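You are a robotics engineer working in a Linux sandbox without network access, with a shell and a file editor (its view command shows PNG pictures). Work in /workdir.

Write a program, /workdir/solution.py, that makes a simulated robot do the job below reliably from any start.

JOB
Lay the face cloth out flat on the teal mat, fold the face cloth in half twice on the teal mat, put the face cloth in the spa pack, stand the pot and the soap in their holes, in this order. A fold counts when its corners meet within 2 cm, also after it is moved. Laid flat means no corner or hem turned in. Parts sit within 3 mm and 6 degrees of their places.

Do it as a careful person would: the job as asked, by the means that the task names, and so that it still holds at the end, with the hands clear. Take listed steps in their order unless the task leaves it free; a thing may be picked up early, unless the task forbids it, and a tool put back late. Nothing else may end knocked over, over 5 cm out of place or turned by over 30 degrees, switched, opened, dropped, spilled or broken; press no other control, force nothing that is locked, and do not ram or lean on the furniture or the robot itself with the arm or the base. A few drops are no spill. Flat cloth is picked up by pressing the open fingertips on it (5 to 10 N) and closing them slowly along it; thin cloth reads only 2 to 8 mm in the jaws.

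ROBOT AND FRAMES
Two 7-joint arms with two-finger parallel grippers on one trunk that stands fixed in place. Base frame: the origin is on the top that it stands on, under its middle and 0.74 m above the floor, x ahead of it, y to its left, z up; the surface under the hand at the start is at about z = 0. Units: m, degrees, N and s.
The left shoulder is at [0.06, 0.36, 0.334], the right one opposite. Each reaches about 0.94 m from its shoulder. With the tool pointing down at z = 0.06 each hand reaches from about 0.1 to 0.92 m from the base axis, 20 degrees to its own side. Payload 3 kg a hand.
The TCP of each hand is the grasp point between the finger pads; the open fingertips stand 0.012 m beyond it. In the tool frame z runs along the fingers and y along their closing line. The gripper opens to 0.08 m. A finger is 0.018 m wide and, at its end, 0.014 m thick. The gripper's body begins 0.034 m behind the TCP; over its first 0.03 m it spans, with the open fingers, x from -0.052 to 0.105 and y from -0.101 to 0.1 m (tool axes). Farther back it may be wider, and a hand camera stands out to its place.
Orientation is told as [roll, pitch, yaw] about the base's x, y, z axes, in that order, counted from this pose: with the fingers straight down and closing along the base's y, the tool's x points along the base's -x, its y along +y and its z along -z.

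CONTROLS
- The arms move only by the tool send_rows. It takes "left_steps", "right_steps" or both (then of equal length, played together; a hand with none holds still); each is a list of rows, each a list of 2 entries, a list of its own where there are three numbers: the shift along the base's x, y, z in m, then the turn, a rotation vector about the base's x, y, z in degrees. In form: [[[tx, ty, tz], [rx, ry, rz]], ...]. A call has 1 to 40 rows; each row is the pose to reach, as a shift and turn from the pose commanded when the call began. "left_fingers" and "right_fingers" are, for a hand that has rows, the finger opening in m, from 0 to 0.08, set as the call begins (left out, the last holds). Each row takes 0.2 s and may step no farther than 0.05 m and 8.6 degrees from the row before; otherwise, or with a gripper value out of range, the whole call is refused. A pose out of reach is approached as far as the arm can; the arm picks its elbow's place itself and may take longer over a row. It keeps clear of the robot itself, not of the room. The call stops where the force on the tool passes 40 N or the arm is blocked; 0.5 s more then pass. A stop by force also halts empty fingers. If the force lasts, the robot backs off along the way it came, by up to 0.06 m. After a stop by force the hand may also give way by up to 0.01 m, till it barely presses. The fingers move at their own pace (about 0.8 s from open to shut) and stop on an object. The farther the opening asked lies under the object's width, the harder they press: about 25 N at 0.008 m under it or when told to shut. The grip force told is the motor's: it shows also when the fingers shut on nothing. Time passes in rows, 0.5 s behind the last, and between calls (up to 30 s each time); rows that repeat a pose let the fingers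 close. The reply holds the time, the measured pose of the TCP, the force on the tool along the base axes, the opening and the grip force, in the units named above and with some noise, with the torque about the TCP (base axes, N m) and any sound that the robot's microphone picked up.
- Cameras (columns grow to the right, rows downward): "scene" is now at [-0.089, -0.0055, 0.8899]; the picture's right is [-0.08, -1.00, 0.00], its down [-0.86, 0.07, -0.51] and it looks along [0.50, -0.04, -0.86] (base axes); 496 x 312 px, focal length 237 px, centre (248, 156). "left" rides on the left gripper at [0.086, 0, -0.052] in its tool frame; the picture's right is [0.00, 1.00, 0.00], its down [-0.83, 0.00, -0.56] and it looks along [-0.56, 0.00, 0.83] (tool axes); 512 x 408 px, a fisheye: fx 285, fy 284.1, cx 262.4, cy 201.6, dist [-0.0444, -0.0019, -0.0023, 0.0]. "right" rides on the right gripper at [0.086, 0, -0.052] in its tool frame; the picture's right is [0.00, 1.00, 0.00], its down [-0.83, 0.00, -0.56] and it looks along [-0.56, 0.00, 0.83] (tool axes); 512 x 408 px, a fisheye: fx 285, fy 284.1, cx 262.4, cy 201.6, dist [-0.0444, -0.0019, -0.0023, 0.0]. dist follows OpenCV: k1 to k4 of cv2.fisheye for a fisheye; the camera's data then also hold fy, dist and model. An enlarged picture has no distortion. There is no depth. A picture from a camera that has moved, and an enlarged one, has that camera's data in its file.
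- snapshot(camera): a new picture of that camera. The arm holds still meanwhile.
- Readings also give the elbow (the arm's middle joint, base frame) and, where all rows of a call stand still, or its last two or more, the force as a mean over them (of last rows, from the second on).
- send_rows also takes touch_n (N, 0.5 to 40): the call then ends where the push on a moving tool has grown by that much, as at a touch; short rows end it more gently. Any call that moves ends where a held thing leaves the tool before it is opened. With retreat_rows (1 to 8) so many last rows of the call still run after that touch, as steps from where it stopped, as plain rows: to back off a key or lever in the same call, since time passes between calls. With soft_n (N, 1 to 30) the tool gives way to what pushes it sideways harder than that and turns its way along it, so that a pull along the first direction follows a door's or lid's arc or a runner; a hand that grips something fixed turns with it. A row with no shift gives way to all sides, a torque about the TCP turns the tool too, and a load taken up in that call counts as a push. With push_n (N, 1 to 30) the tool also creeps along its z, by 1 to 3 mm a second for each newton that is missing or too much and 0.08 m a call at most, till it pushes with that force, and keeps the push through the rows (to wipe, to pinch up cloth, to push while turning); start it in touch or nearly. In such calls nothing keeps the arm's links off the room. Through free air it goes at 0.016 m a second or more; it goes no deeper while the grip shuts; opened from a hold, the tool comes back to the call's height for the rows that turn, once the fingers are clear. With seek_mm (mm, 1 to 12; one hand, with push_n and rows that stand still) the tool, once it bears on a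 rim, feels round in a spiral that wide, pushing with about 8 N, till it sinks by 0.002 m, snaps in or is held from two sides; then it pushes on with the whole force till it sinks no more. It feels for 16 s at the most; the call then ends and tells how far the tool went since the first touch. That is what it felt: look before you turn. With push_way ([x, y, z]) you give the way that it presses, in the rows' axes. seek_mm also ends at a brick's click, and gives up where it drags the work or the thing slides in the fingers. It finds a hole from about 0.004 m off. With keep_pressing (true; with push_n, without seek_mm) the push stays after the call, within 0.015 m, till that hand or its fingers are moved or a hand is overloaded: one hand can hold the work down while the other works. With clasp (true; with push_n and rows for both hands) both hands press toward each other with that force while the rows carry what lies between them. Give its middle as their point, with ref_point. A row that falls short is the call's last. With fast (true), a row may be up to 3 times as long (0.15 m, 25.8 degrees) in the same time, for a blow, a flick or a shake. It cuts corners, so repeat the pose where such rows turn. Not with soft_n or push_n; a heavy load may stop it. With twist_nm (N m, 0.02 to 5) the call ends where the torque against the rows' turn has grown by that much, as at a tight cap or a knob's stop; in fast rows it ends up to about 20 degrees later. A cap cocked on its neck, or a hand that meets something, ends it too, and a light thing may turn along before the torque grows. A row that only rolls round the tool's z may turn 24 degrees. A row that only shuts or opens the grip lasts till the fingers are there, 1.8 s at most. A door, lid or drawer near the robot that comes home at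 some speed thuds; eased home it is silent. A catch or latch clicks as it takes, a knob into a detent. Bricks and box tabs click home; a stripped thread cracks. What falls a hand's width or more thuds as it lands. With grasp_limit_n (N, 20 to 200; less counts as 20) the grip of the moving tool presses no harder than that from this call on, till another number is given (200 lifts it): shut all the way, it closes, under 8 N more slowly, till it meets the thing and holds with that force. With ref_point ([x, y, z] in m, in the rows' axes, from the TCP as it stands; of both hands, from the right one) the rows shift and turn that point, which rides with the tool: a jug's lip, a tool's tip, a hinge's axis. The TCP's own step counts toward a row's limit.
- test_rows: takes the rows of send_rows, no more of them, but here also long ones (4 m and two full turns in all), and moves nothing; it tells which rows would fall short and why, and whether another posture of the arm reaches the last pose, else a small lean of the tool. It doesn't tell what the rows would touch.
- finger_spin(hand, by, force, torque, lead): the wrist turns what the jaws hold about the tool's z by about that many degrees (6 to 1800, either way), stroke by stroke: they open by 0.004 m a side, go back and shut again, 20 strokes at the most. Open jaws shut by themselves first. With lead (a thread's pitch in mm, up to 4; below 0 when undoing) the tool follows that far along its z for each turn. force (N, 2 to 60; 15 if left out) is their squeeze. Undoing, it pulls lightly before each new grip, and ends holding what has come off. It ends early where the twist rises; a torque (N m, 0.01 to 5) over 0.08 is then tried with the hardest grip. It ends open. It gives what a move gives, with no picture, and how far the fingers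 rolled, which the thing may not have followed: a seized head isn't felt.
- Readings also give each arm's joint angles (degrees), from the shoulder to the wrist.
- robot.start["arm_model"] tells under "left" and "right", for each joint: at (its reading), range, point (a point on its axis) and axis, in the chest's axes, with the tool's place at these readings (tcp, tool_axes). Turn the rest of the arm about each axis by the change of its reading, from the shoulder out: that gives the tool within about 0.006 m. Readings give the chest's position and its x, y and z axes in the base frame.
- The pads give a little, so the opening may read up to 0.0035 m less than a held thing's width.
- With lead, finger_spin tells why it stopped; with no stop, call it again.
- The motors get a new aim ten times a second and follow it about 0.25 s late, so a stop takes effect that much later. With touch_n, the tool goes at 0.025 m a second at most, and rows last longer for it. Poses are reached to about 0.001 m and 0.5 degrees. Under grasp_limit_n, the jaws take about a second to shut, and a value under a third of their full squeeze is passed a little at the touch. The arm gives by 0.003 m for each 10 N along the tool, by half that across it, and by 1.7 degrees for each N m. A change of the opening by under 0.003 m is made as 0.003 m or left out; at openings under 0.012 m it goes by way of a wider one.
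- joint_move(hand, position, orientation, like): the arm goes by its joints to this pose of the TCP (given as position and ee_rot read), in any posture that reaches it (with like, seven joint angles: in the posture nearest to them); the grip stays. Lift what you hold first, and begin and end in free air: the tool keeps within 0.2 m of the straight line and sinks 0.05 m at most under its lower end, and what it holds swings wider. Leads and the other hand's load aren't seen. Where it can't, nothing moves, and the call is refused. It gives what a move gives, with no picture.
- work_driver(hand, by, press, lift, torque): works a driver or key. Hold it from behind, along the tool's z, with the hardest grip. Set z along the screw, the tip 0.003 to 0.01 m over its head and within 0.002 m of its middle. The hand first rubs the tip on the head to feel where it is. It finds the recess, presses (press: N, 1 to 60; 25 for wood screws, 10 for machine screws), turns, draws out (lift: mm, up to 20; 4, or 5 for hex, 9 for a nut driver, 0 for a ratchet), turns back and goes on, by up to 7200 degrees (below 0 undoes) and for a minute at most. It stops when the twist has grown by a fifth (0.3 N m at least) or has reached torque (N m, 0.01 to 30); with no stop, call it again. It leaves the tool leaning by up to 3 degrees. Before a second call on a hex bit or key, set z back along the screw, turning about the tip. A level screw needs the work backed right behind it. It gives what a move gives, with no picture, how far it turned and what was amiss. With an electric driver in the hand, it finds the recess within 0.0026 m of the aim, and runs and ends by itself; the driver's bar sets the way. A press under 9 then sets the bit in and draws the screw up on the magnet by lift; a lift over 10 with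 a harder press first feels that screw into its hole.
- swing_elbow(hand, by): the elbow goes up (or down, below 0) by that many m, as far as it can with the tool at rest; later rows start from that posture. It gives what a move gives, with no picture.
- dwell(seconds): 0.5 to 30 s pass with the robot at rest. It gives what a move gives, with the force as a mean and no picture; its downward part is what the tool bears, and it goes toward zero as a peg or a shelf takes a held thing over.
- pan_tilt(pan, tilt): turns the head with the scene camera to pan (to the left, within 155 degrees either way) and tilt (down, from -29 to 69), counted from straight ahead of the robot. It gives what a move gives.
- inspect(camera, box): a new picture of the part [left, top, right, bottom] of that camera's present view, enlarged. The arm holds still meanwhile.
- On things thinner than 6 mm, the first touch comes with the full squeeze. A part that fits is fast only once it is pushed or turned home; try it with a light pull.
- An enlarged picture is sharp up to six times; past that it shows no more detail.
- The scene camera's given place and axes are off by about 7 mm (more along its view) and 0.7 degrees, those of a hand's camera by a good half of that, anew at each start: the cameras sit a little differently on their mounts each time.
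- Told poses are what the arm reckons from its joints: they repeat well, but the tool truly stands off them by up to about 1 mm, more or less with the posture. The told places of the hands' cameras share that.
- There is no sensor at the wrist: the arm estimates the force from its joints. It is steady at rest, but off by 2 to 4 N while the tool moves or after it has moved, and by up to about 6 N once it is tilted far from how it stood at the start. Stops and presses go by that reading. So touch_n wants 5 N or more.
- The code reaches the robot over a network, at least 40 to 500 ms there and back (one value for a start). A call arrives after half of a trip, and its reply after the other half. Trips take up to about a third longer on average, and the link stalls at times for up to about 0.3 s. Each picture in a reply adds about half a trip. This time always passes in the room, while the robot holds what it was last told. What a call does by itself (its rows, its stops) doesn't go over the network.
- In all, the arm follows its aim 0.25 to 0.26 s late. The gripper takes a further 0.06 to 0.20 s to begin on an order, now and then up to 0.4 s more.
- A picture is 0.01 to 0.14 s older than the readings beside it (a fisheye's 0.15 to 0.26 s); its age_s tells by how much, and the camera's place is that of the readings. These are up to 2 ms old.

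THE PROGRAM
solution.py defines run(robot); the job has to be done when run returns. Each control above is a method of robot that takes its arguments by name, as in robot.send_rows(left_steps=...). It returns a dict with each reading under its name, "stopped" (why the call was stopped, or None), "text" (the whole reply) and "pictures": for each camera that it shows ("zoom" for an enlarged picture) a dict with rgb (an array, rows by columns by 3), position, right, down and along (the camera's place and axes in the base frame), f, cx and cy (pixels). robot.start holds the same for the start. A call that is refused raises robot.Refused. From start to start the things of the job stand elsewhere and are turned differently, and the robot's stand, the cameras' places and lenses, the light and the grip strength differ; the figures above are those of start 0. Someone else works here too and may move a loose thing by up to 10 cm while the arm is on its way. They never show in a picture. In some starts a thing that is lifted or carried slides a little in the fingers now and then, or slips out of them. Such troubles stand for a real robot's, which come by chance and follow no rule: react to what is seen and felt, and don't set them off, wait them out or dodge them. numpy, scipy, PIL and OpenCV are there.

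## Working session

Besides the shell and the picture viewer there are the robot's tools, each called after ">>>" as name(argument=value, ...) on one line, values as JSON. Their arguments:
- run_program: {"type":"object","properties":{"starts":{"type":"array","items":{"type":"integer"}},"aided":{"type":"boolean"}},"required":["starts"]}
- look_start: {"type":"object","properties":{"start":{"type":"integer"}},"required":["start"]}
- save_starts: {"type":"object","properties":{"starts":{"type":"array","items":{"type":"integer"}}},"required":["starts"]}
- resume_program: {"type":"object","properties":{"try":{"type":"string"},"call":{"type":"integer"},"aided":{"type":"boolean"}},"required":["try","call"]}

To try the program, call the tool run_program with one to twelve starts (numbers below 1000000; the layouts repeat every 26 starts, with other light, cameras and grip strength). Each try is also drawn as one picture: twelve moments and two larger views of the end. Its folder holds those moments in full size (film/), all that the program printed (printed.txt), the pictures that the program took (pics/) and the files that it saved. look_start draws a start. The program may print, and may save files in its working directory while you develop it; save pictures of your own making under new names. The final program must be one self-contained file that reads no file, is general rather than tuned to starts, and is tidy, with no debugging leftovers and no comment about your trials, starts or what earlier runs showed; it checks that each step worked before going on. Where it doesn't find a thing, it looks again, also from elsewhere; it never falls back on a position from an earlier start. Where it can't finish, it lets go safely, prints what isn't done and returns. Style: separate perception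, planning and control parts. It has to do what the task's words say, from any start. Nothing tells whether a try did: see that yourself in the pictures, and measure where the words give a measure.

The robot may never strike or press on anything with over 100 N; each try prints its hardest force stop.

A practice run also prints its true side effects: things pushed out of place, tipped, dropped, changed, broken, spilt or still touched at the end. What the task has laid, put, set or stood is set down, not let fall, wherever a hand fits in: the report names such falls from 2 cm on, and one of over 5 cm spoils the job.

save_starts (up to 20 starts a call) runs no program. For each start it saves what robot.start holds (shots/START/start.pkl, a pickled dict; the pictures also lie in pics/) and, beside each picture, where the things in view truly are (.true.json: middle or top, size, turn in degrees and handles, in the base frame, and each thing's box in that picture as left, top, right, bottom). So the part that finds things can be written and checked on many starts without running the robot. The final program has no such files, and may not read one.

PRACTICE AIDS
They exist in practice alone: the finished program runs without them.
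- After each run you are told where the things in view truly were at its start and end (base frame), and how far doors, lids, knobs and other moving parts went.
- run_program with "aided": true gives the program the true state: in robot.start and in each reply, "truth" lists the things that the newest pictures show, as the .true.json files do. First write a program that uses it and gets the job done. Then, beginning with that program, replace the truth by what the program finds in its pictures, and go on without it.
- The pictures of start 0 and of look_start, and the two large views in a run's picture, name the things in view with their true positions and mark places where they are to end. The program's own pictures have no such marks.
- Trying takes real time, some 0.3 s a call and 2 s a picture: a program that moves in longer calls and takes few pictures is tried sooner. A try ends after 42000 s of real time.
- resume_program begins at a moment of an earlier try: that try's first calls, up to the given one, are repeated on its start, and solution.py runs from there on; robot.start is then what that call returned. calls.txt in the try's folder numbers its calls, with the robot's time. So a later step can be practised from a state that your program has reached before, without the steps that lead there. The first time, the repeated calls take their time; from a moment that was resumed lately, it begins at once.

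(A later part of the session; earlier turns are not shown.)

```bash
cd /workdir; cat src/parts/e_arms.py
```

```text
# ======================================================================================
# Control
# ======================================================================================

class Arms:
    """The robot, led by paths."""

    def __init__(self, robot):
        self.robot, self.state = robot, dict(robot.start)
        self.cameras = {name: Camera() for name in ('scene', *HANDS)}
        self.at_rest = True

    def call(self, control, **arguments):
        try:
            reply = getattr(self.robot, control)(**arguments)
        except self.robot.Refused as refusal:
            raise Setback(f'{control} was refused: {refusal}') from refusal
        self.state.update(reply)
        return reply

    def pose(self, hand):
        position, (roll, pitch, yaw) = np.array(self.state[f'{hand}_position']), self.state[f'{hand}_ee_rot']
        return np.array([*position, natural_yaw(hand, position[:2], yaw), pitch, roll])

    def where(self, hands):
        return {hand: self.pose(hand) for hand in hands}

    def width(self, hand):
        return self.state[f'{hand}_width']

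    def holds(self, hand):
        return self.width(hand) > 0.0018 and self.state[f'{hand}_grip_force'] > 4

    def look(self, camera):
        """A picture, taken once the arms have come to rest."""
        if not self.at_rest:
            self.call('dwell', seconds=0.5)
            self.at_rest = True
        picture = self.call('snapshot', camera=camera)['pictures'][camera]
        return View(picture, self.cameras[camera], orientation(self.pose(camera)) if camera in HANDS else None)

    def enlarge(self, hand, view, points):
        """A sharper picture of the part of the hand's present view that shows the points."""
        pixels = np.clip(view.project(points), 0, np.array(view.rgb.shape[1::-1]) - 1).astype(int)
        box = [*pixels.min(0).tolist(), *pixels.max(0).tolist()]
        return View(self.call('inspect', camera=hand, box=box)['pictures']['zoom'], view.camera, view.wrist)

    def fill_in(self, path, step, turn):
        path = [{hand: np.array([*each[:3], natural_yaw(hand, each[:2], each[3]), *each[4:]])
                 for hand, each in waypoint.items()} for waypoint in path]
        return interpolate([self.where(path[0]), *path], step, turn)

    def can_follow(self, path):
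        rows = as_rows(self.fill_in(path, 0.15, 40)[:40], self.where(path[0]))
        return 'fall short' not in self.call('test_rows', **rows)['text']

    def send(self, waypoints, opening=None, **options):
        """One call's worth of waypoints; tells whether the call ended early, at a touch that was asked for."""
        rows = as_rows(waypoints, self.where(waypoints[0]))
        fingers = {} if opening is None else {f'{hand}_fingers': float(opening) for hand in waypoints[0]}
        self.at_rest = False
        reason = self.call('send_rows', **rows, **fingers, **options)['stopped']
        if reason and ('left the tool' in reason or not {'touch_n', 'seek_mm'} & set(options)):
            raise Setback(reason)
        return bool(reason)

    def move(self, path, step=0.04, opening=None, **options):
        """Follow the path; tells whether a touch ended the move."""
        waypoints = self.fill_in(path, step, 8)
        for first in range(0, len(waypoints), 40):
            batch = waypoints[first:first + 40]
            if self.send(batch, None if first else opening, **options):
                return True
            if any(length((self.pose(hand) - goal)[:3]) > 0.012 for hand, goal in batch[-1].items()):
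                raise Setback('a pose is out of reach')
        return False

    def stay(self, hands, rows=1, opening=None, **options):
        return self.send([self.where(hands)] * rows, opening, **options)

    def route(self, goal):
        return [at_least(self.where(goal), SAFE_HEIGHT), at_least(goal, SAFE_HEIGHT), goal]

    def carry(self, path, step=0.04):
        """Follow the path with something in every hand that moves."""
        self.move(path, step)
        if not all(map(self.holds, path[0])):
            raise Setback('the fingers lost their hold')

    def unwind(self, hand):
        """Park the hand with the arm in a posture like its first one."""
        with suppress(Setback):
            self.move([at_least(self.where([hand]), 0.2)])
        x, y, z, yaw, pitch, roll = PARKED[hand].tolist()
        self.at_rest = False
        self.call('joint_move', hand=hand, position=[x, y, z], orientation=[roll, pitch, yaw],
                  like=list(self.robot.start[f'{hand}_joint angles']))

    def travel(self, goal, opening=None):
        """Go there by way of a safe height; an arm that gets stuck sets out again from a better posture."""
        try:
            self.move(self.route(goal), 0.045, opening)
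        except Setback:
            for hand in goal:
                self.unwind(hand)
            self.move(self.route(goal), 0.045, opening)

    def park(self, hands=HANDS):
        away = {hand: PARKED[hand] for hand in hands if length((self.pose(hand) - PARKED[hand])[:3]) > 0.02}
        if away:
            self.travel(away)

    def make_way_for(self, hands):
        self.park([hand for hand in HANDS if hand not in hands])

    def visit(self, hand, goal, opening=None):
        """One hand goes there, with the other one out of its way."""
        self.make_way_for([hand])
        self.travel({hand: goal}, opening)

    def feel_down(self, hands, floor):
        """Go straight down till the hands touch something or reach the floor; tells whether they touched."""
        return self.move([at_height(self.where(hands), floor)], 0.01, touch_n=6)

    def shift(self, hands, by, step=0.02, opening=None):
        self.move([{hand: each + (*by, 0, 0, 0) for hand, each in self.where(hands).items()}], step, opening)

    def rise(self, hands, by):
        self.shift(hands, (0, 0, by))

    def gather(self, hands, push):
        """Press the open fingertips on the cloth below and close them along it."""
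        self.feel_down(hands, FINGERTIP + 0.003)
        for _ in range(4):
            before = self.where(hands)
            self.stay(hands, 3, push_n=push)
            if all(before[hand][2] - self.pose(hand)[2] < 0.004 for hand in hands):
                break
        if any(self.pose(hand)[2] > FINGERTIP + 0.027 for hand in hands):
            raise Setback('something hard is under the fingers')
        self.stay(hands, 1, 0, push_n=push)
        stalled = [hand for hand in hands if self.state[f'{hand}_grip_force'] < 12]
        if stalled:
            self.rise(stalled, 0.002)
            self.stay(stalled, 2, 0)

    def pinch(self, grip, opening, push=8, least=0.0025, inward=None):
        """Pinch up that much cloth. Given a point to move towards, a hand that misses tries again, wider."""
        self.travel(at_height(grip, 0.065), opening)
        hands = list(grip)
        for retries in range(0 if inward is None else 2, -1, -1):
            self.gather(hands, push)
            hands = [hand for hand in hands if self.width(hand) < least]
            if not hands:
                return
            self.stay(hands, 1, opening)
            self.rise(hands, 0.025)
            if retries:
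                opening += 0.012
                self.move([{hand: each + (*direction(inward - each[:2]) * 0.011, 0, 0, 0, 0)
                            for hand, each in self.where(hands).items()}], opening=opening)
        self.stay(list(grip), 1, opening)
        raise Setback('the fingers caught too little of the cloth')

    def unpinch(self, hand, opening, shift, push=7):
        """Press the held cloth down and spread it again with the opening fingers, moving on by the shift."""
        self.stay([hand], 1, push_n=push)
        here = self.pose(hand)
        self.send(solo(hand, *[here + (*shift * share, 0, 0, 0, 0) for share in (0, 0.33, 0.67, 1, 1)]), opening, push_n=push)
        self.rise([hand], 0.04)


class Lookout:
    """Takes the cameras to where they can find and measure things."""

    def __init__(self, arms):
        self.arms = arms
        self.mat = None
        self.last_seen = {}

    def wide_views(self):
        """Views of the table from one place after another."""
        yield self.arms.look('scene')
        self.arms.park()
        yield self.arms.look('scene')
        for hand, places in (('left', ((0.42, 0.30), (0.52, 0.50), (0.50, 0.0))), ('right', ((0.42, -0.33),))):
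            for place in places:
                self.arms.visit(hand, overhead(np.array(place), 0.33, 0))
                yield self.arms.look(hand)

    def locate(self, name, spot, measure):
        """Measure the thing where it was last seen, else wherever a wide view spots it."""
        for guess in itertools.chain([self.last_seen.get(name)], map(spot, self.wide_views())):
            found = None if guess is None else measure(guess)
            if found is not None:
                self.last_seen[name] = found
                return found
        raise Setback(f'the {name} is nowhere to be seen')

    def above(self, point, z=0.25):
        hand = 'left' if point[1] > self.mat.centre[1] - 0.15 else 'right'
        self.arms.visit(hand, overhead(point, z, 0 if hand == 'left' else 90))
        return self.arms.look(hand)

    def both_above(self, point, yaw=90, pitch=0):
        self.arms.travel({hand: pose(point + Y * side * 0.145, 0.29, -side * yaw, pitch)
                          for hand, side in zip(HANDS, (1, -1))})
        return [self.arms.look(hand) for hand in HANDS]

    def survey(self):
        """Find the mat, and by its edges how the hands' cameras sit."""
        def measure(mat):
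            views = self.both_above(mat.centre + X * 0.06, 0, 15)
            views += self.both_above(mat.centre, 90) + self.both_above(mat.centre, 170)
            return calibrate(views, mat)

        self.mat = self.locate('mat', find_mat, measure)

    @staticmethod
    def home_in(guess, look, spot):
        """Look at the guess till what is spotted lies there; gives its frame, or None, and the last view."""
        for _ in range(3):
            view = look(guess.centre)
            found = spot(view, guess.centre)
            if found is None or length(found.centre - guess.centre) < 0.04:
                return found, view
            guess = found
        return None, view

    def pack(self):
        def measure(guess):
            pack, view = self.home_in(guess, self.above, lambda view, _: find_pack(view))
            return pack and fit_pack(view, pack)

        return self.locate('pack', find_pack, measure)

    def tray(self):
        """The tray's frame, and the cloth's outline if it lies in there. From afar, the cloth marks the tray."""
        cloth = None

        def spot(view):
            outline = find_cloth([view], TRAY_RIM / 2)
            return outline and outline.box

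        def measure(guess):
            nonlocal cloth
            tray, view = self.home_in(guess, self.above, find_tray)
            cloth = tray and cloth_in_tray(view, tray)
            return tray

        return self.locate('tray', spot, measure), cloth

    def cloth(self, near):
        """The cloth's outline, and the views that it comes from."""
        views = self.both_above(near)
        seen = find_cloth(views, LAYER)
        if seen is None or length(seen.box.centre - near) > 0.15:
            views = []
            for view in self.wide_views():
                seen = find_cloth([view], 3 * LAYER)
                if seen is not None:
                    views = [self.above(seen.box.centre, 0.3)]
                    break
        outline = views and find_cloth(views, LAYER - 0.001, Grid.around(seen.box.centre, 0.26, 0.001))
        if not outline:
            raise Setback('the cloth is nowhere to be seen')
        return outline, views

    def stack(self, near, yaw, layers):
        """The folded cloth, from straight above."""
        for _ in range(3):
            self.arms.visit('left', overhead(near + X * 0.01, 0.19, -170, 20))
            stack = Stack.seen([self.arms.look('left')], near, yaw, layers)
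            if stack is None:
                break
            if length(stack.frame.centre - near) < 0.04:
                return stack
            near = stack.frame.centre
        raise Setback('the folded cloth is not where it was left')

    def corners(self, stack, side):
        """Sharp views of the stack's corner on that side: from above, then from outside."""
        frame, outward, views = stack.frame, np.array([1, side]), []
        patch = raised(frame.world(stack.tip(side) - outward * 0.02 + box_corners((0.08, 0.08))), stack.top / 2)
        for lean in ((0, 0), (0.06, 0.06), (0.085, -0.02), (-0.02, 0.085)):
            place = frame.world(stack.tip(side) + outward * (np.array(lean) - 0.005))
            self.arms.visit('left', overhead(place, 0.15, -90, 20))
            views.append(self.arms.enlarge('left', self.arms.look('left'), patch))
        return views

    def close_up(self, point, yaw):
        self.arms.visit('left', overhead(point, SAFE_HEIGHT, yaw))
        return self.arms.look('left')

    def hole(self, pack, part):
        """The pack's frame as it best tells the part's hole."""
        view = self.close_up(pack.world(part.hole), seating_yaw(pack, part))
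        return fit_hole(view, pack, part) or pack

    def part(self, part):
        """Where the part stands, from two views that also tell the height of its foot."""
        def spot(view, _=None):
            return spot_part(view, part, part.height)

        def look(point, aside=-0.06):
            hand = 'left' if length(point - SHOULDER['left']) > 0.24 else 'right'
            yaw = heading(point - SHOULDER[hand])
            self.arms.visit(hand, overhead(point + unit(yaw + 90) * aside, 0.15, yaw))
            return self.arms.look(hand)

        def measure(guess):
            guess, view = self.home_in(guess, look, spot)
            if guess is None:
                return None
            views = [view, look(guess.centre, 0.06)]
            starts = [spot_part(view, part, z + part.height) for z in (0, HOLE_FLOOR, INSERT_TOP)]
            fits = [fit_part(views, part, start or guess, lift=True) for start in starts]
            frame, share = max(fits, key=lambda fit: fit[1])
            return frame if share > 0.45 else None

        return self.locate(part.name, spot, measure)

    def held(self, hand, part):
        """Where the part sits in the hand, from the grasp point, along and across the jaws."""
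        x, y, z, yaw = self.arms.pose(hand)[:4]
        jaws = Frame(np.array([x, y]), yaw)
        frame, share = fit_part([self.arms.look(hand)], part, Frame(jaws.centre, yaw + 90, z - GRIP_HEIGHT), True)
        return jaws.local(frame.centre) if share > 0.5 else None
```

```bash
cd /workdir; cat src/parts/f_job.py
```

```text
# ======================================================================================
# The job
# ======================================================================================

class ClothWork:
    """Takes the cloth from its tray to the pack."""
    ROUNDS = 4
    LAYS = 25

    def __init__(self, arms, lookout):
        self.arms, self.lookout = arms, lookout
        self.chance = np.random.default_rng(0)
        self.site = self.tray = self.pack = None
        self.tray_moved, self.tray_pushed = np.zeros(2), False
        self.last_held = []

    def choose_site(self):
        """A place near the mat's middle that leaves the fingers room beside the pack."""
        (x, y), self.pack = self.lookout.mat.centre, self.lookout.pack()
        beside_pack = self.pack.world(box_corners(PACK))[:, 1].min() - 0.195
        self.site = np.array([x, np.clip(beside_pack, y - 0.02, y + 0.01)])

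    def see_tray(self):
        """Find the tray and note how far the last push took it; gives the cloth's outline if it is in there."""
        before = self.tray
        self.tray, cloth = self.lookout.tray()
        if self.tray_pushed:
            self.tray_moved += self.tray.centre - before.centre
        self.tray_pushed = False
        return cloth

    def shove_tray(self, wanted, tolerance):
        """Move the tray till the shift that is still wanted is small; gives the cloth's outline if it is in there."""
        cloth = self.see_tray()
        for _ in range(3):
            shift = wanted()
            if length(shift) < tolerance:
                break
            path = shove_path(self.tray, shift)
            self.arms.visit('left', at_height(path[0], 0.065)['left'], 0.08)
            if not self.arms.feel_down(['left'], path[0]['left'][2]):
                self.tray_pushed = True
                self.lookout.last_seen['tray'] = replace(self.tray, centre=self.tray.centre + shift)
                with suppress(Setback):
                    self.arms.move(path, 0.02)
            cloth = self.see_tray()
        return cloth

    def clear_tray(self):
        return self.shove_tray(lambda: clearing_shift(self.tray, self.site), 0.011)

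    def restore_tray(self):
        if length(self.tray_moved) > 0.025:
            self.shove_tray(lambda: -self.tray_moved, 0.025)
        if length(self.tray_moved) > 0.045:
            raise Setback('the tray is not back in its place')

    def set_down(self):
        """Lay whatever the hands still hold of the cloth on the mat."""
        holding = [hand for hand in HANDS if self.arms.holds(hand)]
        if holding:
            hand, other = holding[0], HANDS[holding[0] == 'left']
            with suppress(Setback):
                self.arms.stay([other], 1, 0.05)
                self.arms.park([other])
            with suppress(Setback):
                self.drape(hand)

    def drape(self, hand):
        *lift, lay = draping_path(hand, self.arms.pose(hand), self.site)
        try:
            self.arms.carry(lift)
            self.arms.move([lay], 0.035)
        finally:
            self.let_go([hand])

    def let_go(self, hands, opening=0.05):
        self.arms.stay(hands, 1, opening)
        self.last_held = [self.arms.pose(hand)[:2] for hand in hands]

    def stretch(self, widest):
        """Draw the hands apart till the cloth between them is taut; gives the gap to keep."""
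        left, right = self.arms.where(HANDS).values()
        self.arms.move([abreast((left + right)[:2] / 2, widest, left[2])], 0.005, touch_n=6)
        return length((self.arms.pose('left') - self.arms.pose('right'))[:2]) - 0.004

    def lay(self, way, gap, inset, release):
        start, *path = laying_path(self.site, way, gap, inset, release)
        self.arms.carry([start])
        self.arms.move(path, 0.035)
        self.let_go(HANDS)

    def first_in_reach(self, paths):
        return next((path for path in paths if self.arms.can_follow(path)), None)

    def take_near_corner(self, near, far, opening):
        """The left hand takes the cloth's corner in the tray's near left angle, if it can reach it."""
        arms, tray = self.arms, self.tray
        arms.park(['right'])
        route = self.first_in_reach(arms.route({'left': pose(near, 0.02, tray.yaw + turn, pitch)})
                                    for turn, pitch in ((-90, 0), (90, 0), (-90, 20), (90, -15)))
        if route is None:
            arms.park(['left'])
            return
        arms.travel(at_height(route[-1], 0.12), opening)
        outline = cloth_in_tray(arms.look('left'), tray)
        if outline is None or length(tray_grip(tray, outline, 1) - near) > 0.025:
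            raise Setback('the cloth has moved')
        arms.pinch(route[-1], opening, inward=tray.centre)
        pulls = [[at_height(route[-1], 0.07), {'left': pose(aside_of(near, far), 0.10, tray.yaw - turn)}]
                 for turn in (110, 150, 190, 250)]
        arms.carry(self.first_in_reach(pulls) or pulls[0], 0.03)

    def take_far_corner(self, far, opening):
        arms, tray = self.arms, self.tray
        arms.travel({'right': pose(far - tray.axes[1] * 0.03, 0.16, tray.yaw + 90)}, opening)
        outline = cloth_in_tray(arms.look('right'), tray)
        if outline and length(tray_grip(tray, outline, -1) - far) < 0.04:
            far = tray_grip(tray, outline, -1)
        arms.pinch({'right': pose(far, 0, tray.yaw + 90)}, opening, inward=tray.centre)
        arms.carry([at_height(arms.where(['right']), 0.10)], 0.03)

    def lay_from_tray(self):
        """Take the two corners at the tray's left side, one after the other, and lay the cloth out."""
        outline = self.clear_tray()
        if outline is None:
            raise Setback('the cloth is not in the tray')
        near, far = tray_grip(self.tray, outline, 1), tray_grip(self.tray, outline, -1)
        self.take_near_corner(near, far, 0.036)
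        self.take_far_corner(far, 0.04)
        if not self.arms.holds('left'):
            self.set_down()
            return
        left, right = (each[:2] for each in self.arms.where(HANDS).values())
        middle, gap, line = (left + right) / 2, length(left - right), nearest_turn(heading(left - right), 150)
        self.arms.carry([abreast(middle + (0.03, 0.04), gap, 0.22, line - 15),
                         abreast(middle + (0.05, 0.08), gap, 0.34, max(90, line - 35)),
                         abreast(self.site - X * 0.14, gap, 0.34)])
        self.lay(1, self.stretch(0.29), 0.04, 0.065)

    def has_room(self, spot):
        walls = np.vstack([self.tray.world(box_outline(TRAY)[0]), self.pack.world(box_outline(PACK)[0])])
        return clearance(spot, walls) > 0.036

    def lay_again(self, outline, attempt):
        """Take the cloth by what looks like a hem and lay it anew; failing that, draw it out by one corner."""
        arms, opening = self.arms, 0.036
        options = holds(outline, opening, self.last_held, lambda: self.chance.uniform(0, 0.3 * attempt))
        options = (hold for hold in options if self.has_room(hold.left) and self.has_room(hold.right))
        for hold in itertools.islice(options, 4 if outline.size[0] > 0.2 else 0):
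            if arms.can_follow(arms.route(at_height(hold.waypoint, 0.02)) + lifting_path(hold, self.site)):
                self.last_held = [hold.left, hold.right]
                arms.pinch(hold.waypoint, opening, inward=outline.box.centre)
                hold = replace(hold, left=arms.pose('left')[:2], right=arms.pose('right')[:2])
                arms.carry(lifting_path(hold, self.site))
                gap = length(hold.left - hold.right) if hold.is_hem else self.stretch(0.31)
                self.lay(hold.laying_way, gap, 0.003 + opening / 2, 0.05)
                return
        self.draw_out(outline)

    def draw_out(self, outline, opening=0.036):
        for spot, inward in loose_spots(outline, opening, lambda: self.chance.uniform(0, 0.15)):
            hand = 'left' if spot[1] > self.site[1] - 0.12 else 'right'
            grip = {hand: pose(spot, 0.02, natural_yaw(hand, spot, heading(inward) - 90, 180))}
            if self.has_room(spot):
                self.arms.make_way_for([hand])
                if self.arms.can_follow(self.arms.route(grip)):
                    self.arms.pinch(grip, opening, inward=outline.box.centre)
                    self.drape(hand)
                    return
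        raise Setback('the cloth lies out of reach')

    def lies_on_site(self, corners):
        frame = square_frame(corners)
        return abs(frame.yaw) < 20 and all(self.lookout.mat.covers(corner, (MAT, MAT)) for corner in corners)

    def flatten(self, outline):
        """Lay the cloth out till it is seen to lie flat on the mat; gives its outline and corners."""
        areas = []
        for attempt in itertools.count():
            corners = outline and flat_corners(outline, 0.004 * (attempt > 3))
            if corners is not None and self.lies_on_site(corners):
                return outline, corners
            if attempt == self.LAYS:
                raise Setback('the cloth does not lie flat')
            areas.append(outline.area / CLOTH ** 2 if outline else 0)
            try:
                if outline is None or self.tray.covers(outline.box.centre, TRAY):
                    self.lay_from_tray()
                elif len(areas) > 2 and areas[-1] < min(areas[-3] + 0.04, 0.6):
                    areas.clear()
                    self.draw_out(outline)
                else:
                    self.lay_again(outline, attempt)
            except Setback:
                self.set_down()
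            outline = self.lookout.cloth(self.site)[0]

    def fold_once(self, outline, corners, way, side, slant, drag):
        grip = crease_grips(outline, corners, way, side)
        self.arms.pinch(grip, 0.04)
        hung, *lay = doubling_path(self.site, way, side, length((grip['left'] - grip['right'])[:2]), slant, drag)
        self.arms.carry([at_height(grip, 0.10), at_height(grip, 0.17), hung], 0.03)
        self.arms.move(lay, 0.025)
        self.let_go(HANDS)
        self.arms.shift(HANDS, (-0.05 * way, 0, 0.002))
        return self.see_strip(heading(X * way))

    def see_strip(self, yaw):
        outline, views = self.lookout.cloth(self.site)
        return Stack.seen(views, outline.box.centre, yaw, 2)

    def fold_twice(self, strip, side, opening=0.052, **kw):
        self.arms.park(['right'])
        grip, path = second_fold(strip, side, opening, **kw)
        self.arms.pinch(grip, opening, 10, least=0.0055)
        self.arms.move(path, 0.02)
        self.let_go(['left'], opening + 0.018)
        self.smooth(strip, side)
        return self.lookout.stack(strip.frame.world((0, -side * 0.075)), strip.frame.yaw, 4)

    def smooth(self, strip, side):
        above, down, along, up = smoothing_path(strip, side)
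        self.arms.travel(above)
        self.arms.move([down], 0.012, 0.04)
        self.arms.move([along], 0.006)
        self.arms.move([up])

    def stow(self, square, side, along, inset, slew):
        grip, carry, draw, release, yaw = stowing(square, side, self.pack, along, inset, slew)
        self.arms.pinch(grip, 0.08, 12, least=0.012)
        self.arms.carry(carry, 0.035)
        self.arms.move(draw, 0.015)
        self.arms.unpinch('left', 0.06, release)
        return self.lookout.stack(self.pack.world(BAY), yaw, 5)

    def carry_out(self):
        """Flatten, fold, fold and stow; whatever comes out badly sends the cloth back to the first step."""
        for turn in range(self.ROUNDS):
            flat = self.flatten(self.lookout.cloth(self.site)[0] if turn else None)
            try:
                strip = self.fold_once(*flat)
                check_strip(strip)
                square = self.fold_twice(strip)
                check_square(square)
                stowed = self.stow(square)
                check_square(stowed)
                check_in_bay(stowed, self.pack)
                return
            except Setback as setback:
                trouble = setback
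                self.set_down()
        raise trouble


class PartWork:
    """Stands the pot or the soap in its hole."""
    TRIES = 6

    def __init__(self, arms, lookout, part):
        self.arms, self.lookout, self.part = arms, lookout, part
        self.pack = None

    def obstacles(self):
        points = [self.pack.world(box_outline(PACK)[0])]
        if self.part is POT:
            with suppress(Setback):
                points.append(self.lookout.part(SOAP).world(SOAP.outline()[0]))
        return np.vstack(points)

    def choose_grasp(self, frame, obstacles, opening):
        liked = seating_yaw(self.pack, self.part)
        for hand in HANDS:
            self.arms.make_way_for([hand])
            for yaw in grasping_yaws(hand, self.part, frame, obstacles, opening, liked):
                first, *rest = grasping_path(hand, frame, yaw)
                if self.arms.can_follow(self.arms.route(first) + rest):
                    return hand, yaw
        raise Setback(f'the {self.part.name} is out of reach')

    def pick(self, hand, frame, yaw, opening):
        """Grasp the part; gives how it is seen to sit in the fingers."""
        arms, part = self.arms, self.part
        arms.travel(grasping_path(hand, frame, yaw)[0])
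        frame, share = fit_part([arms.look(hand)], part, frame)
        if not part.is_round:
            yaw = nearest_turn(frame.yaw - 90, yaw, 180)
        arms.move(grasping_path(hand, frame, yaw)[1:2], opening=opening)
        again, share_again = fit_part([arms.look(hand)], part, frame)
        if min(share, share_again) < 0.45 or length(again.centre - frame.centre) > 0.006:
            raise Setback(f'the {part.name} has moved')
        arms.feel_down([hand], frame.z + GRIP_HEIGHT)
        if arms.pose(hand)[2] > frame.z + GRIP_HEIGHT + 0.005:
            raise Setback(f'the fingers do not fit round the {part.name}')
        arms.stay([hand], 3, 0, grasp_limit_n=20)
        if abs(arms.width(hand) - part.size[0]) > 0.004:
            self.let_go(hand)
            raise Setback(f'the fingers missed the {part.name}')
        return self.lookout.held(hand, part)

    def sink(self):
        """Lower the part till it bears on something; gives how far it then stands above the hole's floor."""
        seated = HOLE_FLOOR + GRIP_HEIGHT
        self.arms.feel_down(['left'], seated - 0.002)
        return self.arms.pose('left')[2] - seated

    def rub_in(self):
        """Press the part down and move it to and fro along the jaws, so that an end on the rim slips off."""
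        here = self.arms.pose('left')
        self.arms.send(solo('left', *[here + (*unit(here[3]) * shift, 0, 0, 0, 0)
                                      for shift in (0, 0.002, 0.004, 0.002, -0.001, -0.004, -0.002, 0)]), push_n=6)

    def insert(self, grasped):
        arms, part = self.arms, self.part
        here, yaw = arms.pose('left'), seating_yaw(self.pack, part)
        places = way_to_hole(self.pack, part, here[:2])
        arms.carry(carrying_path('left', places, here[3], yaw), 0.03)
        held = self.lookout.held('left', part)
        slide = 0.0 if held is None or grasped is None else held[0] - grasped[0]
        goal = places[-1] - unit(yaw) * slide * (abs(slide) > 0.0025)
        arms.move(solo('left', pose(goal, 0.06, yaw)), 0.01)
        proud = self.sink()
        if proud > 0.009:
            arms.stay(['left'], 3, push_n=8, seek_mm=5)
            proud = self.sink()
        if proud > 0.003:
            self.rub_in()
            proud = self.sink()
        if proud > 0.009:
            raise Setback(f'the {part.name} does not go into its hole')
        self.let_go('left')

    def let_go(self, hand):
        self.arms.stay([hand], 3, min(self.arms.width(hand) + 0.008, 0.08))
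        self.arms.rise([hand], 0.04)
        self.lookout.last_seen[self.part.name] = Frame(self.arms.pose(hand)[:2])

    def set_on_mat(self, hand):
        """Set the held part down where the left hand takes it with ease."""
        here, handy = self.arms.pose(hand), self.lookout.mat.world((-0.08, 0.08))
        places = [here[:2], handy]
        if self.pack.covers(here[:2], PACK):
            places[1:] = way_to_hole(self.pack, self.part, handy)[-2::-1]
        try:
            self.arms.carry(carrying_path(hand, places, here[3], heading(handy - SHOULDER[hand])), 0.03)
        finally:
            self.arms.feel_down([hand], GRIP_HEIGHT - 0.005)
            self.let_go(hand)

    def is_seated(self):
        """Whether the part is seen at its hole and its top is felt to be as low as it belongs."""
        arms, part, pack = self.arms, self.part, self.pack
        hole, yaw = pack.world(part.hole), seating_yaw(pack, part)
        frame, share = fit_part([self.lookout.close_up(hole, yaw)], part, Frame(hole, pack.yaw, HOLE_FLOOR))
        if share < 0.4 or length(frame.centre - hole) > 0.008:
            return False
        top = HOLE_FLOOR + part.height + FINGERTIP
        arms.move(solo('left', pose(hole, top + 0.025, yaw)), opening=0)
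        touched = arms.feel_down(['left'], top - 0.004)
        felt = arms.pose('left')[2]
        arms.rise(['left'], 0.04)
        return touched and felt < top + 0.003

    def attempt(self):
        """One go at bringing the part home; tells whether it sits in its hole afterwards."""
        part = self.part
        self.pack = self.lookout.pack()
        obstacles, frame = self.obstacles(), self.lookout.part(part)
        at_hole = length(frame.centre - self.pack.world(part.hole)) < 0.008
        if at_hole and self.is_seated():
            return True
        if not at_hole:
            self.pack = self.lookout.hole(self.pack, part)
        in_pack = self.pack.covers(frame.centre, PACK)
        frame = replace(frame, z=max(frame.z, HOLE_FLOOR) if in_pack else 0.0)
        opening = part.size[0] + (0.01 if in_pack else 0.018)
        hand, yaw = self.choose_grasp(frame, obstacles, opening)
        grasped = self.pick(hand, frame, yaw, opening)
        if hand == 'right' or at_hole:
            self.set_on_mat(hand)
            return False
        self.insert(grasped)
        return self.is_seated()

    def carry_out(self):
        trouble = Setback(f'the {self.part.name} does not sit in its hole')
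        for _ in range(self.TRIES):
            try:
                if self.attempt():
                    return
            except Setback as setback:
                trouble = setback
                for hand in filter(self.arms.holds, HANDS):
                    with suppress(Setback):
                        self.set_on_mat(hand)
        raise trouble


def run(robot):
    arms = Arms(robot)
    lookout = Lookout(arms)
    cloth = ClothWork(arms, lookout)
    steps = [('find the mat', lookout.survey),
             ('find the pack', cloth.choose_site),
             ('lay out, fold and stow the cloth', cloth.carry_out),
             ('stand the pot in its hole', PartWork(arms, lookout, POT).carry_out),
             ('stand the soap in its hole', PartWork(arms, lookout, SOAP).carry_out)]
    for index, (name, step) in enumerate(steps):
        try:
            step()
        except Setback as setback:
            print(f'Not done: {name} ({setback})')
            if index < 2:
                break
    for name, step in (('put the tray back', cloth.restore_tray), ('take the hands clear', arms.park)):
        try:
            step()
        except Setback as setback:
            print(f'Not done: {name} ({setback})')
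```

```bash
cd /workdir; cat src/parts/z_dev.py; cat src/xcommon.py; cat src/x35.py; cat /tmp/e.py; cat tools/corners.py
```

```text
# ---- development wrapper (not part of the program) ----
import os, pickle, time, traceback
DEV = dict(n=0, rec=[], tag='', truth={}, log=open('log.txt', 'w'), arms=None, start=int(os.getcwd().split('start')[-1]))
def say(*a):
    t = DEV['arms'].state['t'] if DEV['arms'] else 0
    DEV['log'].write(f"{DEV['n']:4d} {t:6.1f} " + ' '.join(str(x) for x in a) + '\n'); DEV['log'].flush()
def mm(v): return np.round(np.asarray(v, float) * 1000).astype(int).tolist()
def true(name, key='centre'): return next((t for t in DEV['truth'] if t['name'] == name and key in t), None)
def cloth_truth():
    t = true('face cloth')
    if not t: return ''
    c = np.array(t['own_corners']); xy = c[:, :2]
    far = max(length(a - b) for a in xy for b in xy)
    if t['lies_open'] > 0.65: d = 'sides %s mid %s' % (mm([length(xy[i] - xy[i - 1]) for i in range(4)]), mm(xy.mean(0)))
    elif far > 0.1: d = 'c0-c3 %s c1-c2 %s' % (mm(c[0] - c[3]), mm(c[1] - c[2]))
    else: d = 'x %s y %s z %s SPREAD %d' % (mm(xy[:, 0] - xy[:, 0].mean()), mm(xy[:, 1] - xy[:, 1].mean()), mm(c[:, 2]), round(far * 1000))
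    return 'TRUE open %.2f top %d %s' % (t['lies_open'], t['top_z'] * 1000, d)
_call = Arms.call
def call(self, control, **kw):
    DEV['arms'] = self; DEV['n'] += 1
    r = _call(self, control, **kw)
    if r.get('pictures'):
        DEV['truth'] = r.get('truth') or []
        cam = kw.get('camera')
        DEV['rec'].append(dict(n=DEV['n'], t=self.state['t'], control=control, camera=cam, tag=DEV['tag'], truth=DEV['truth'], width=self.width('left'),
                               pose=self.pose(cam) if cam in HANDS else None))
    for l in r['text'].split('\n'):
        if l and not l.startswith(('t:', 'left_', 'right_', 'left j', 'right j', 'chest', 'head', 'truth', 'stops so far', 'every row')) and 'changed by as much' not in l and control not in ('snapshot', 'inspect'):
            say('   TXT', control, l[:170])
    return r
Arms.call = call
_init = Setback.__init__
def _sinit(self, *a): _init(self, *a); say('SETBACK', *a)
Setback.__init__ = _sinit
def dump():
    pickle.dump(dict(rec=DEV['rec'], notes=DEV.get('notes', []), cams={k: (c.cast, c.mount) for k, c in DEV['arms'].cameras.items()}), open('rec.pkl', 'wb'))
def wrap(cls, name, after=None, tag=False):
    f = getattr(cls, name)
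    def g(self, *a, **k):
        if tag: DEV['tag'] = name; say('>>', name)
        r = f(self, *a, **k)
        if after:
            try: after(self, r, *a, **k)
            except Setback: raise
            except Exception: say('DEVERR', traceback.format_exc())
        return r
    setattr(cls, name, g)
def fr(f): return '%s %.1f z%.1f' % (np.round(f.centre * 1000, 1).tolist(), f.yaw, f.z * 1000)
def tr(name):
    t = true(name); return 'TRUE %s %s tilt %s foot %s' % (mm(t['centre'][:2]), t['yaw'], t['tilt'], t['foot_top_z'][0]) if t else ''
FULL = {'pot': 'night cream pot', 'soap': 'boxed soap'}
def zoom(view, cam, point, half):
    px = view.project(raised(point + box_corners((2 * half, 2 * half)), 0.012)); lo, hi = px.min(0), px.max(0)
    box = [int(max(lo[0], 0)), int(max(lo[1], 0)), int(min(hi[0], 511)), int(min(hi[1], 407))]
    if box[2] - box[0] > 20 and box[3] - box[1] > 20: DEV['arms'].call('inspect', camera=cam, box=box)
def stack_text(s):
    return 'size %s area %.3f ledge x+ %s y- %s y+ %s' % (mm(s.outline.size), s.outline.area / 0.09, mm(s.ledge(0, 1, np.linspace(-.06, -.02, 9))), mm(s.ledge(1, -1, np.linspace(0.02, .06, 9))), mm(s.ledge(1, 1, np.linspace(0.02, .06, 9))))
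def after_cloth(self, r, *a):
    o = r[0]
    say('cloth area %.3f' % (o.area / 0.09), 'corners', [(mm(c.point), round(c.angle)) for c in o.corners], 'flat' if flat_corners(o) is not None else '', cloth_truth()); dump()
def after_stack(self, s, near, yaw, layers):
    say('stack', layers, stack_text(s), cloth_truth()); zoom(s.views[0], 'left', s.frame.centre, 0.10); dump()
def after_fold1(self, s, *a):
    say('RES fold1', stack_text(s), 'w', mm([s.extent(0, 1, l) + s.extent(0, -1, l) for l in (0.12, -0.12)]), cloth_truth())
def after_pinch(self, r, grip, *a, **k):
    say('pinch', *['%s %s w%.1f g%.0f' % (h[0], mm(self.pose(h)[:3]), self.width(h) * 1000, self.state[h + '_grip_force']) for h in grip])
wrap(Lookout, 'survey', lambda s, r: say('mat', fr(s.mat), true('teal mat', 'top')), True)
wrap(Lookout, 'pack', lambda s, r: say('pack', fr(r), tr('spa pack')))
wrap(Lookout, 'hole', lambda s, r, p, part: say('hole', fr(r), 'same' if r is p else '', tr('spa pack')))
wrap(Lookout, 'tray', lambda s, r: say('tray', fr(r[0]), bool(r[1]), tr('face cloth tray')))
wrap(Lookout, 'part', lambda s, r, p: say(p.name, fr(r), tr(FULL[p.name])))
wrap(Lookout, 'held', lambda s, r, h, p: say('held', None if r is None else np.round(r * 1000, 1), 'tcp', np.round(s.arms.pose(h)[:4] * [1000, 1000, 1000, 1], 1).tolist(), tr(FULL[p.name])))
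def after_corners(self, r, stack, side):
    hands = {"left": side}
    DEV.setdefault('notes', []).append(dict(n=DEV['n'], kind='corners', count=len(r), centre=stack.frame.centre, yaw=stack.frame.yaw, top=stack.top, hands=dict(hands), tips={h: stack.frame.world(stack.tip(s)) for h, s in hands.items()}, order=DEV.get('order'), layers=DEV.get('layers'))); dump()
wrap(Lookout, 'corners', after_corners)
wrap(Lookout, 'cloth', after_cloth); wrap(Lookout, 'stack', after_stack); wrap(Arms, 'pinch', after_pinch)
wrap(Arms, 'feel_down', lambda s, r, hands, floor: DEV['tag'] in ('insert', 'is_seated', 'pick') and say('felt', r, round(s.pose(hands[0])[2] * 1000, 1), 'torque', s.state[hands[0] + '_torque']))
wrap(Arms, 'gather', lambda s, r, hands, p: say('gather', *['%s %s w%.1f g%.0f' % (h[0], mm(s.pose(h)[:3]), s.width(h) * 1000, s.state[h + '_grip_force']) for h in hands]))
wrap(Arms, 'carry', lambda s, r, path, *a: say('carried', *['%s w%.1f g%.0f' % (h[0], s.width(h) * 1000, s.state[h + '_grip_force']) for h in path[0]]))
for _n in ('lay_from_tray', 'lay_again', 'draw_out', 'drape', 'restore_tray'): wrap(ClothWork, _n, None, True)
wrap(ClothWork, 'stretch', lambda s, r, w: say('stretched', mm(r)))
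wrap(ClothWork, 'flatten', lambda s, r, *a, **k: say('RES flat', cloth_truth()))
wrap(ClothWork, 'fold_once', None, True); wrap(ClothWork, 'see_strip', after_fold1)
wrap(ClothWork, 'fold_twice', lambda s, r, *a, **k: say('RES fold2', stack_text(r), cloth_truth()), True)
wrap(ClothWork, 'stow', lambda s, r, *a: say('RES stow', stack_text(r), 'off', mm(r.frame.centre - s.pack.world(BAY)), "yaw %.0f" % (nearest_turn(r.frame.yaw - s.pack.yaw, 0, 90)), tr("spa pack"), cloth_truth()), True)
wrap(PartWork, 'set_on_mat', None, True); wrap(PartWork, 'rub_in', lambda s, r: say('rubbed')); wrap(Arms, 'unwind', None, True); wrap(PartWork, 'pick', None, True); wrap(PartWork, 'insert', None, True)
def after_seated(s, r):
    t, p = true(FULL[s.part.name]), true('spa pack')
    say('RES seated', s.part.name, r, tr(FULL[s.part.name]), t and p and np.round((Frame(np.array(p['centre'][:2]), p['yaw']).local(t['centre'][:2]) - s.part.hole) * 1000, 1)); dump()
wrap(PartWork, 'is_seated', after_seated, True)
_run = run
def run(robot):
    t0 = time.time()
    try: _run(robot)
    except Exception: say('ERROR', traceback.format_exc()); raise
    finally:
        say('END real %d s' % (time.time() - t0))
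        if DEV['arms']: dump()


# ---- experiment helpers ----
def own():
    t = true('face cloth')
    if not t: raise Setback('no truth')
    return np.array(t['own_corners'])
def offsets(frame, side):
    q = own()[DEV['layers']]; d = (q[:, :2] - q[1, :2]) @ frame.axes.T * (1, -side)
    return q, d, max(length(a - b) for a in d for b in d)
def log_square(tag, frame, side):
    q, d, S = offsets(frame, side)
    say('LAY %-7s top %2d at %s x %s u %s z %s S %d' % (tag, true('face cloth')['top_z'] * 1000, mm(frame.local(q[1, :2]) * (1, -side)), mm(d[:, 0]), mm(d[:, 1]), mm(q[:, 2]), round(S * 1000)))
    return S
def log_strip(tag, frame, side):
    br, tr, tl, bl = own()[DEV['order']][:, :2]; M = frame.axes; e = {1: M @ (bl - tl), -1: M @ (br - tr)}
    say('STR %-22s %s top %2d side %d bottom %s moving %s still %s' % (tag, ''.join(map(str, DEV['order'])), true('face cloth')['top_z'] * 1000, side, mm(frame.local((bl + br) / 2) * (1, side)), mm(e[side] * (1, side)), mm(e[-side] * (1, side))))
    return e[side] * (1, side), e[-side] * (1, side)
def note_class(way):
    c = own(); d = (c[:, :2] - c[:, :2].mean(0)) * way; f = lambda a, b: int(np.argmax(d @ (a, b)))
    order = DEV['order'] = [f(-1, -1), f(1, -1), f(1, 1), f(-1, 1)]; name = ''.join(map(str, order))
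    return name, (1 if name in ('1230', '3012', '3210', '1032') else -1), skew(c[:, :2])


# ---- experiment 35 ----
ClothWork.LAYS = 7
def x_carry_out(self):
    k, A, LO = min(DEV['start'] % 26, 11), self.arms, self.lookout; way = -1
    try:
        flat = self.flatten(None)
        name, side, sk = note_class(way); slant, drag = (6, 9, 12)[k % 3], (0.06, 0.09)[k // 6]
        say('VAR fold1', name, 'skew seen', mm(skew(flat[1])), 'true', mm(sk), 'slant', slant, 'drag', mm(drag))
        strip = self.fold_once(*flat, way, side, slant, drag)
        log_strip('final', strip.frame, side); DEV['layers'] = DEV['order'][::side]
        over = (0.005, 0.008)[k % 2]; say('VAR fold2 over', mm(over))
        square = self.fold_twice(strip, side, short=0.021, over=over); log_square('turned', square.frame, side)
        self.pack = LO.pack(); square = LO.stack(square.frame.centre, square.frame.yaw, 4)
        LO.corners(square, -side)
        if log_square('ready', square.frame, side) < 0.04:
            along, slew = ((0.045, 0.0), (0.045, 0.025), (0.035, 0.0), (0.052, 0.012))[(k + k // 4) % 4]; say('VAR stow along', mm(along), 'slew', mm(slew))
            square = self.stow(square, side, along, 0.038, slew); log_square('stowed', square.frame, side); LO.corners(square, -side)
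    except Setback:
        self.set_down()
_smooth = ClothWork.smooth
def smooth(self, strip, side):
    self.arms.rise(['left'], 0.05); self.arms.look('left'); log_square('let go', strip.frame, side); _smooth(self, strip, side)
ClothWork.smooth = smooth
def log_hang(A, tag, side):
    v = A.look('scene')
    if not true('face cloth'): return
    p = A.pose('left'); f = Frame(p[:2], p[3] + 90 + side * 90); q = own()[DEV['layers']]; d = f.local(q[:, :2]) * (1, -side)
    say('HNG %-7s w %.1f x %s u %s z %s' % (tag, A.width('left') * 1000, mm(d[:, 0]), mm(d[:, 1]), mm(q[:, 2] - p[2])))
    DEV['arms'].enlarge('scene', v, raised(p[:2] + box_corners((0.26, 0.26)), p[2] - 0.05))
def x_stow(self, square, side, along, inset, slew):
    A = self.arms; grip, carry, draw, release, yaw = stowing(square, side, self.pack, along, inset, slew)
    A.pinch(grip, 0.08, 12, least=0.012); log_hang(A, 'pinched', side)
    A.carry(carry, 0.035); log_hang(A, 'hung', side)
    A.move(draw[:2], 0.015); log_hang(A, 'rim', side)
    A.move(draw[2:], 0.015); log_hang(A, 'drawn', side)
    A.unpinch('left', 0.06, release)
    return self.lookout.stack(self.pack.world(BAY), yaw, 5)
ClothWork.stow = x_stow
ClothWork.carry_out = x_carry_out
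PartWork.carry_out = lambda self: None
ClothWork.restore_tray = lambda self: None
import sys; sys.path.insert(0,'/workdir/tools')
from corners import *
from scipy.ndimage import gaussian_gradient_magnitude as ggm
ims=[]; U=M.unit
for R,note,zs,q in samples(34,35):
    side=note['hands']['left']; tip=note['tips']['left']; f=M.Frame(tip,note['yaw']); pack=note['top']>0.025; floor=0.004*pack
    g=M.Grid((-0.055,0.015),(-0.055,0.015),0.00025); P=lambda z:M.raised(f.world(g.xy*(1,side)),z)
    V=[R.view(r) for r in zs]; pts=P(floor+0.023)
    e=np.max([ggm(v.sample(v.logs[...,1],pts),1.2)*4*v.sees(pts) for v in V],0)
    free=M.tidy(e<0.085,9,1); B=g.blobs(free,0.0004); top=min(B,key=lambda b:b[0].sum(1).min())[0] if B else np.array([[-.055,-.055]])
    ext=lambda pts,a:pts[np.argmax(pts@U(a))]
    p4=ext(top,45)
    def hull(vs,z):
        m=np.all([v.shows('pink',P(z))|~v.sees(P(z)) for v in vs],0); m=M.tidy(m,5,5); return m,g.blobs(m,0.0004)[0][0]
    m0,sil=hull(V[:1],floor+0.012); m1,low=hull(V,floor+0.005)
    t=f.local(q[:,:2])*(1,side); mm=lambda v:np.round(v*1000).astype(int).tolist()
    im=np.stack([m0*80,m1*80,np.clip(e*600,0,160)],-1).astype(np.uint8)
    px=lambda p:tuple(int(x) for x in (p-g.xy[0,0])/g.cell)
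    for i,p in enumerate(t): cv2.circle(im,px(p),3,[(255,0,0),(0,255,0),(0,255,255),(0,0,255)][i],-1)
    for p in (p4,ext(sil,25),ext(sil,65)): cv2.circle(im,px(p),5,(255,255,255),1)
    for p in (ext(low,20),ext(low,70)): cv2.drawMarker(im,px(p),(255,255,255),0,9)
    print(R.start,'pack' if pack else 'mat ','p4 err',mm(p4-t[3]),'z',mm(q[:,2]))
    cv2.putText(im,'%d %s'%(R.start,'pack' if pack else ''),(3,15),0,0.5,(0,255,255),1); ims.append(cv2.resize(im,None,fx=.9,fy=.9))
cv2.imwrite('/workdir/view/m.png',montage(ims,7))
"""corners.py RUN START,START [mat|pack]: the corner zooms, one row a stack, with the true corners."""
import sys; sys.path.insert(0,'/workdir/tools')
from off import *
def samples(*ns):
    for R in runs(*ns):
        for note in R.notes or []:
            if note['kind']!='corners' or note.get('count')!=4: continue
            zs=[r for r in R.rec if r['n']<=note['n'] and r['control']=='inspect'][-4:]
            t=next((tru(r,'face cloth') for r in zs if tru(r,'face cloth')),None)
            if t is None: continue
            yield R,note,zs,np.array(t['own_corners'])[note['layers']]
if __name__=='__main__':
    want=[int(s) for s in sys.argv[2].split(',')]; rows=[]
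    for R,note,zs,q in samples(int(sys.argv[1])):
        if R.start not in want or (len(sys.argv)>3 and (note['top']>0.025)!=(sys.argv[3]=='pack')): continue
        for r in zs:
            v=R.view(r); im=np.asarray(v.picture['rgb'],np.uint8)[...,::-1]; im=np.clip((im.astype(float)-20)*1.25,0,255).astype(np.uint8)
            for i,p in enumerate(v.project(q)): cv2.circle(im,tuple(int(x) for x in p),3,[(255,0,0),(0,255,0),(0,255,255),(255,255,255)][i],-1)
            cv2.putText(im,'%d %s'%(R.start,im.shape[:2]),(3,20),0,0.6,(0,255,255),2); s=400/max(im.shape[:2]); rows.append(cv2.resize(im,None,fx=s,fy=s,interpolation=cv2.INTER_AREA))
    cv2.imwrite('/workdir/view/m.png',montage(rows,4))
```

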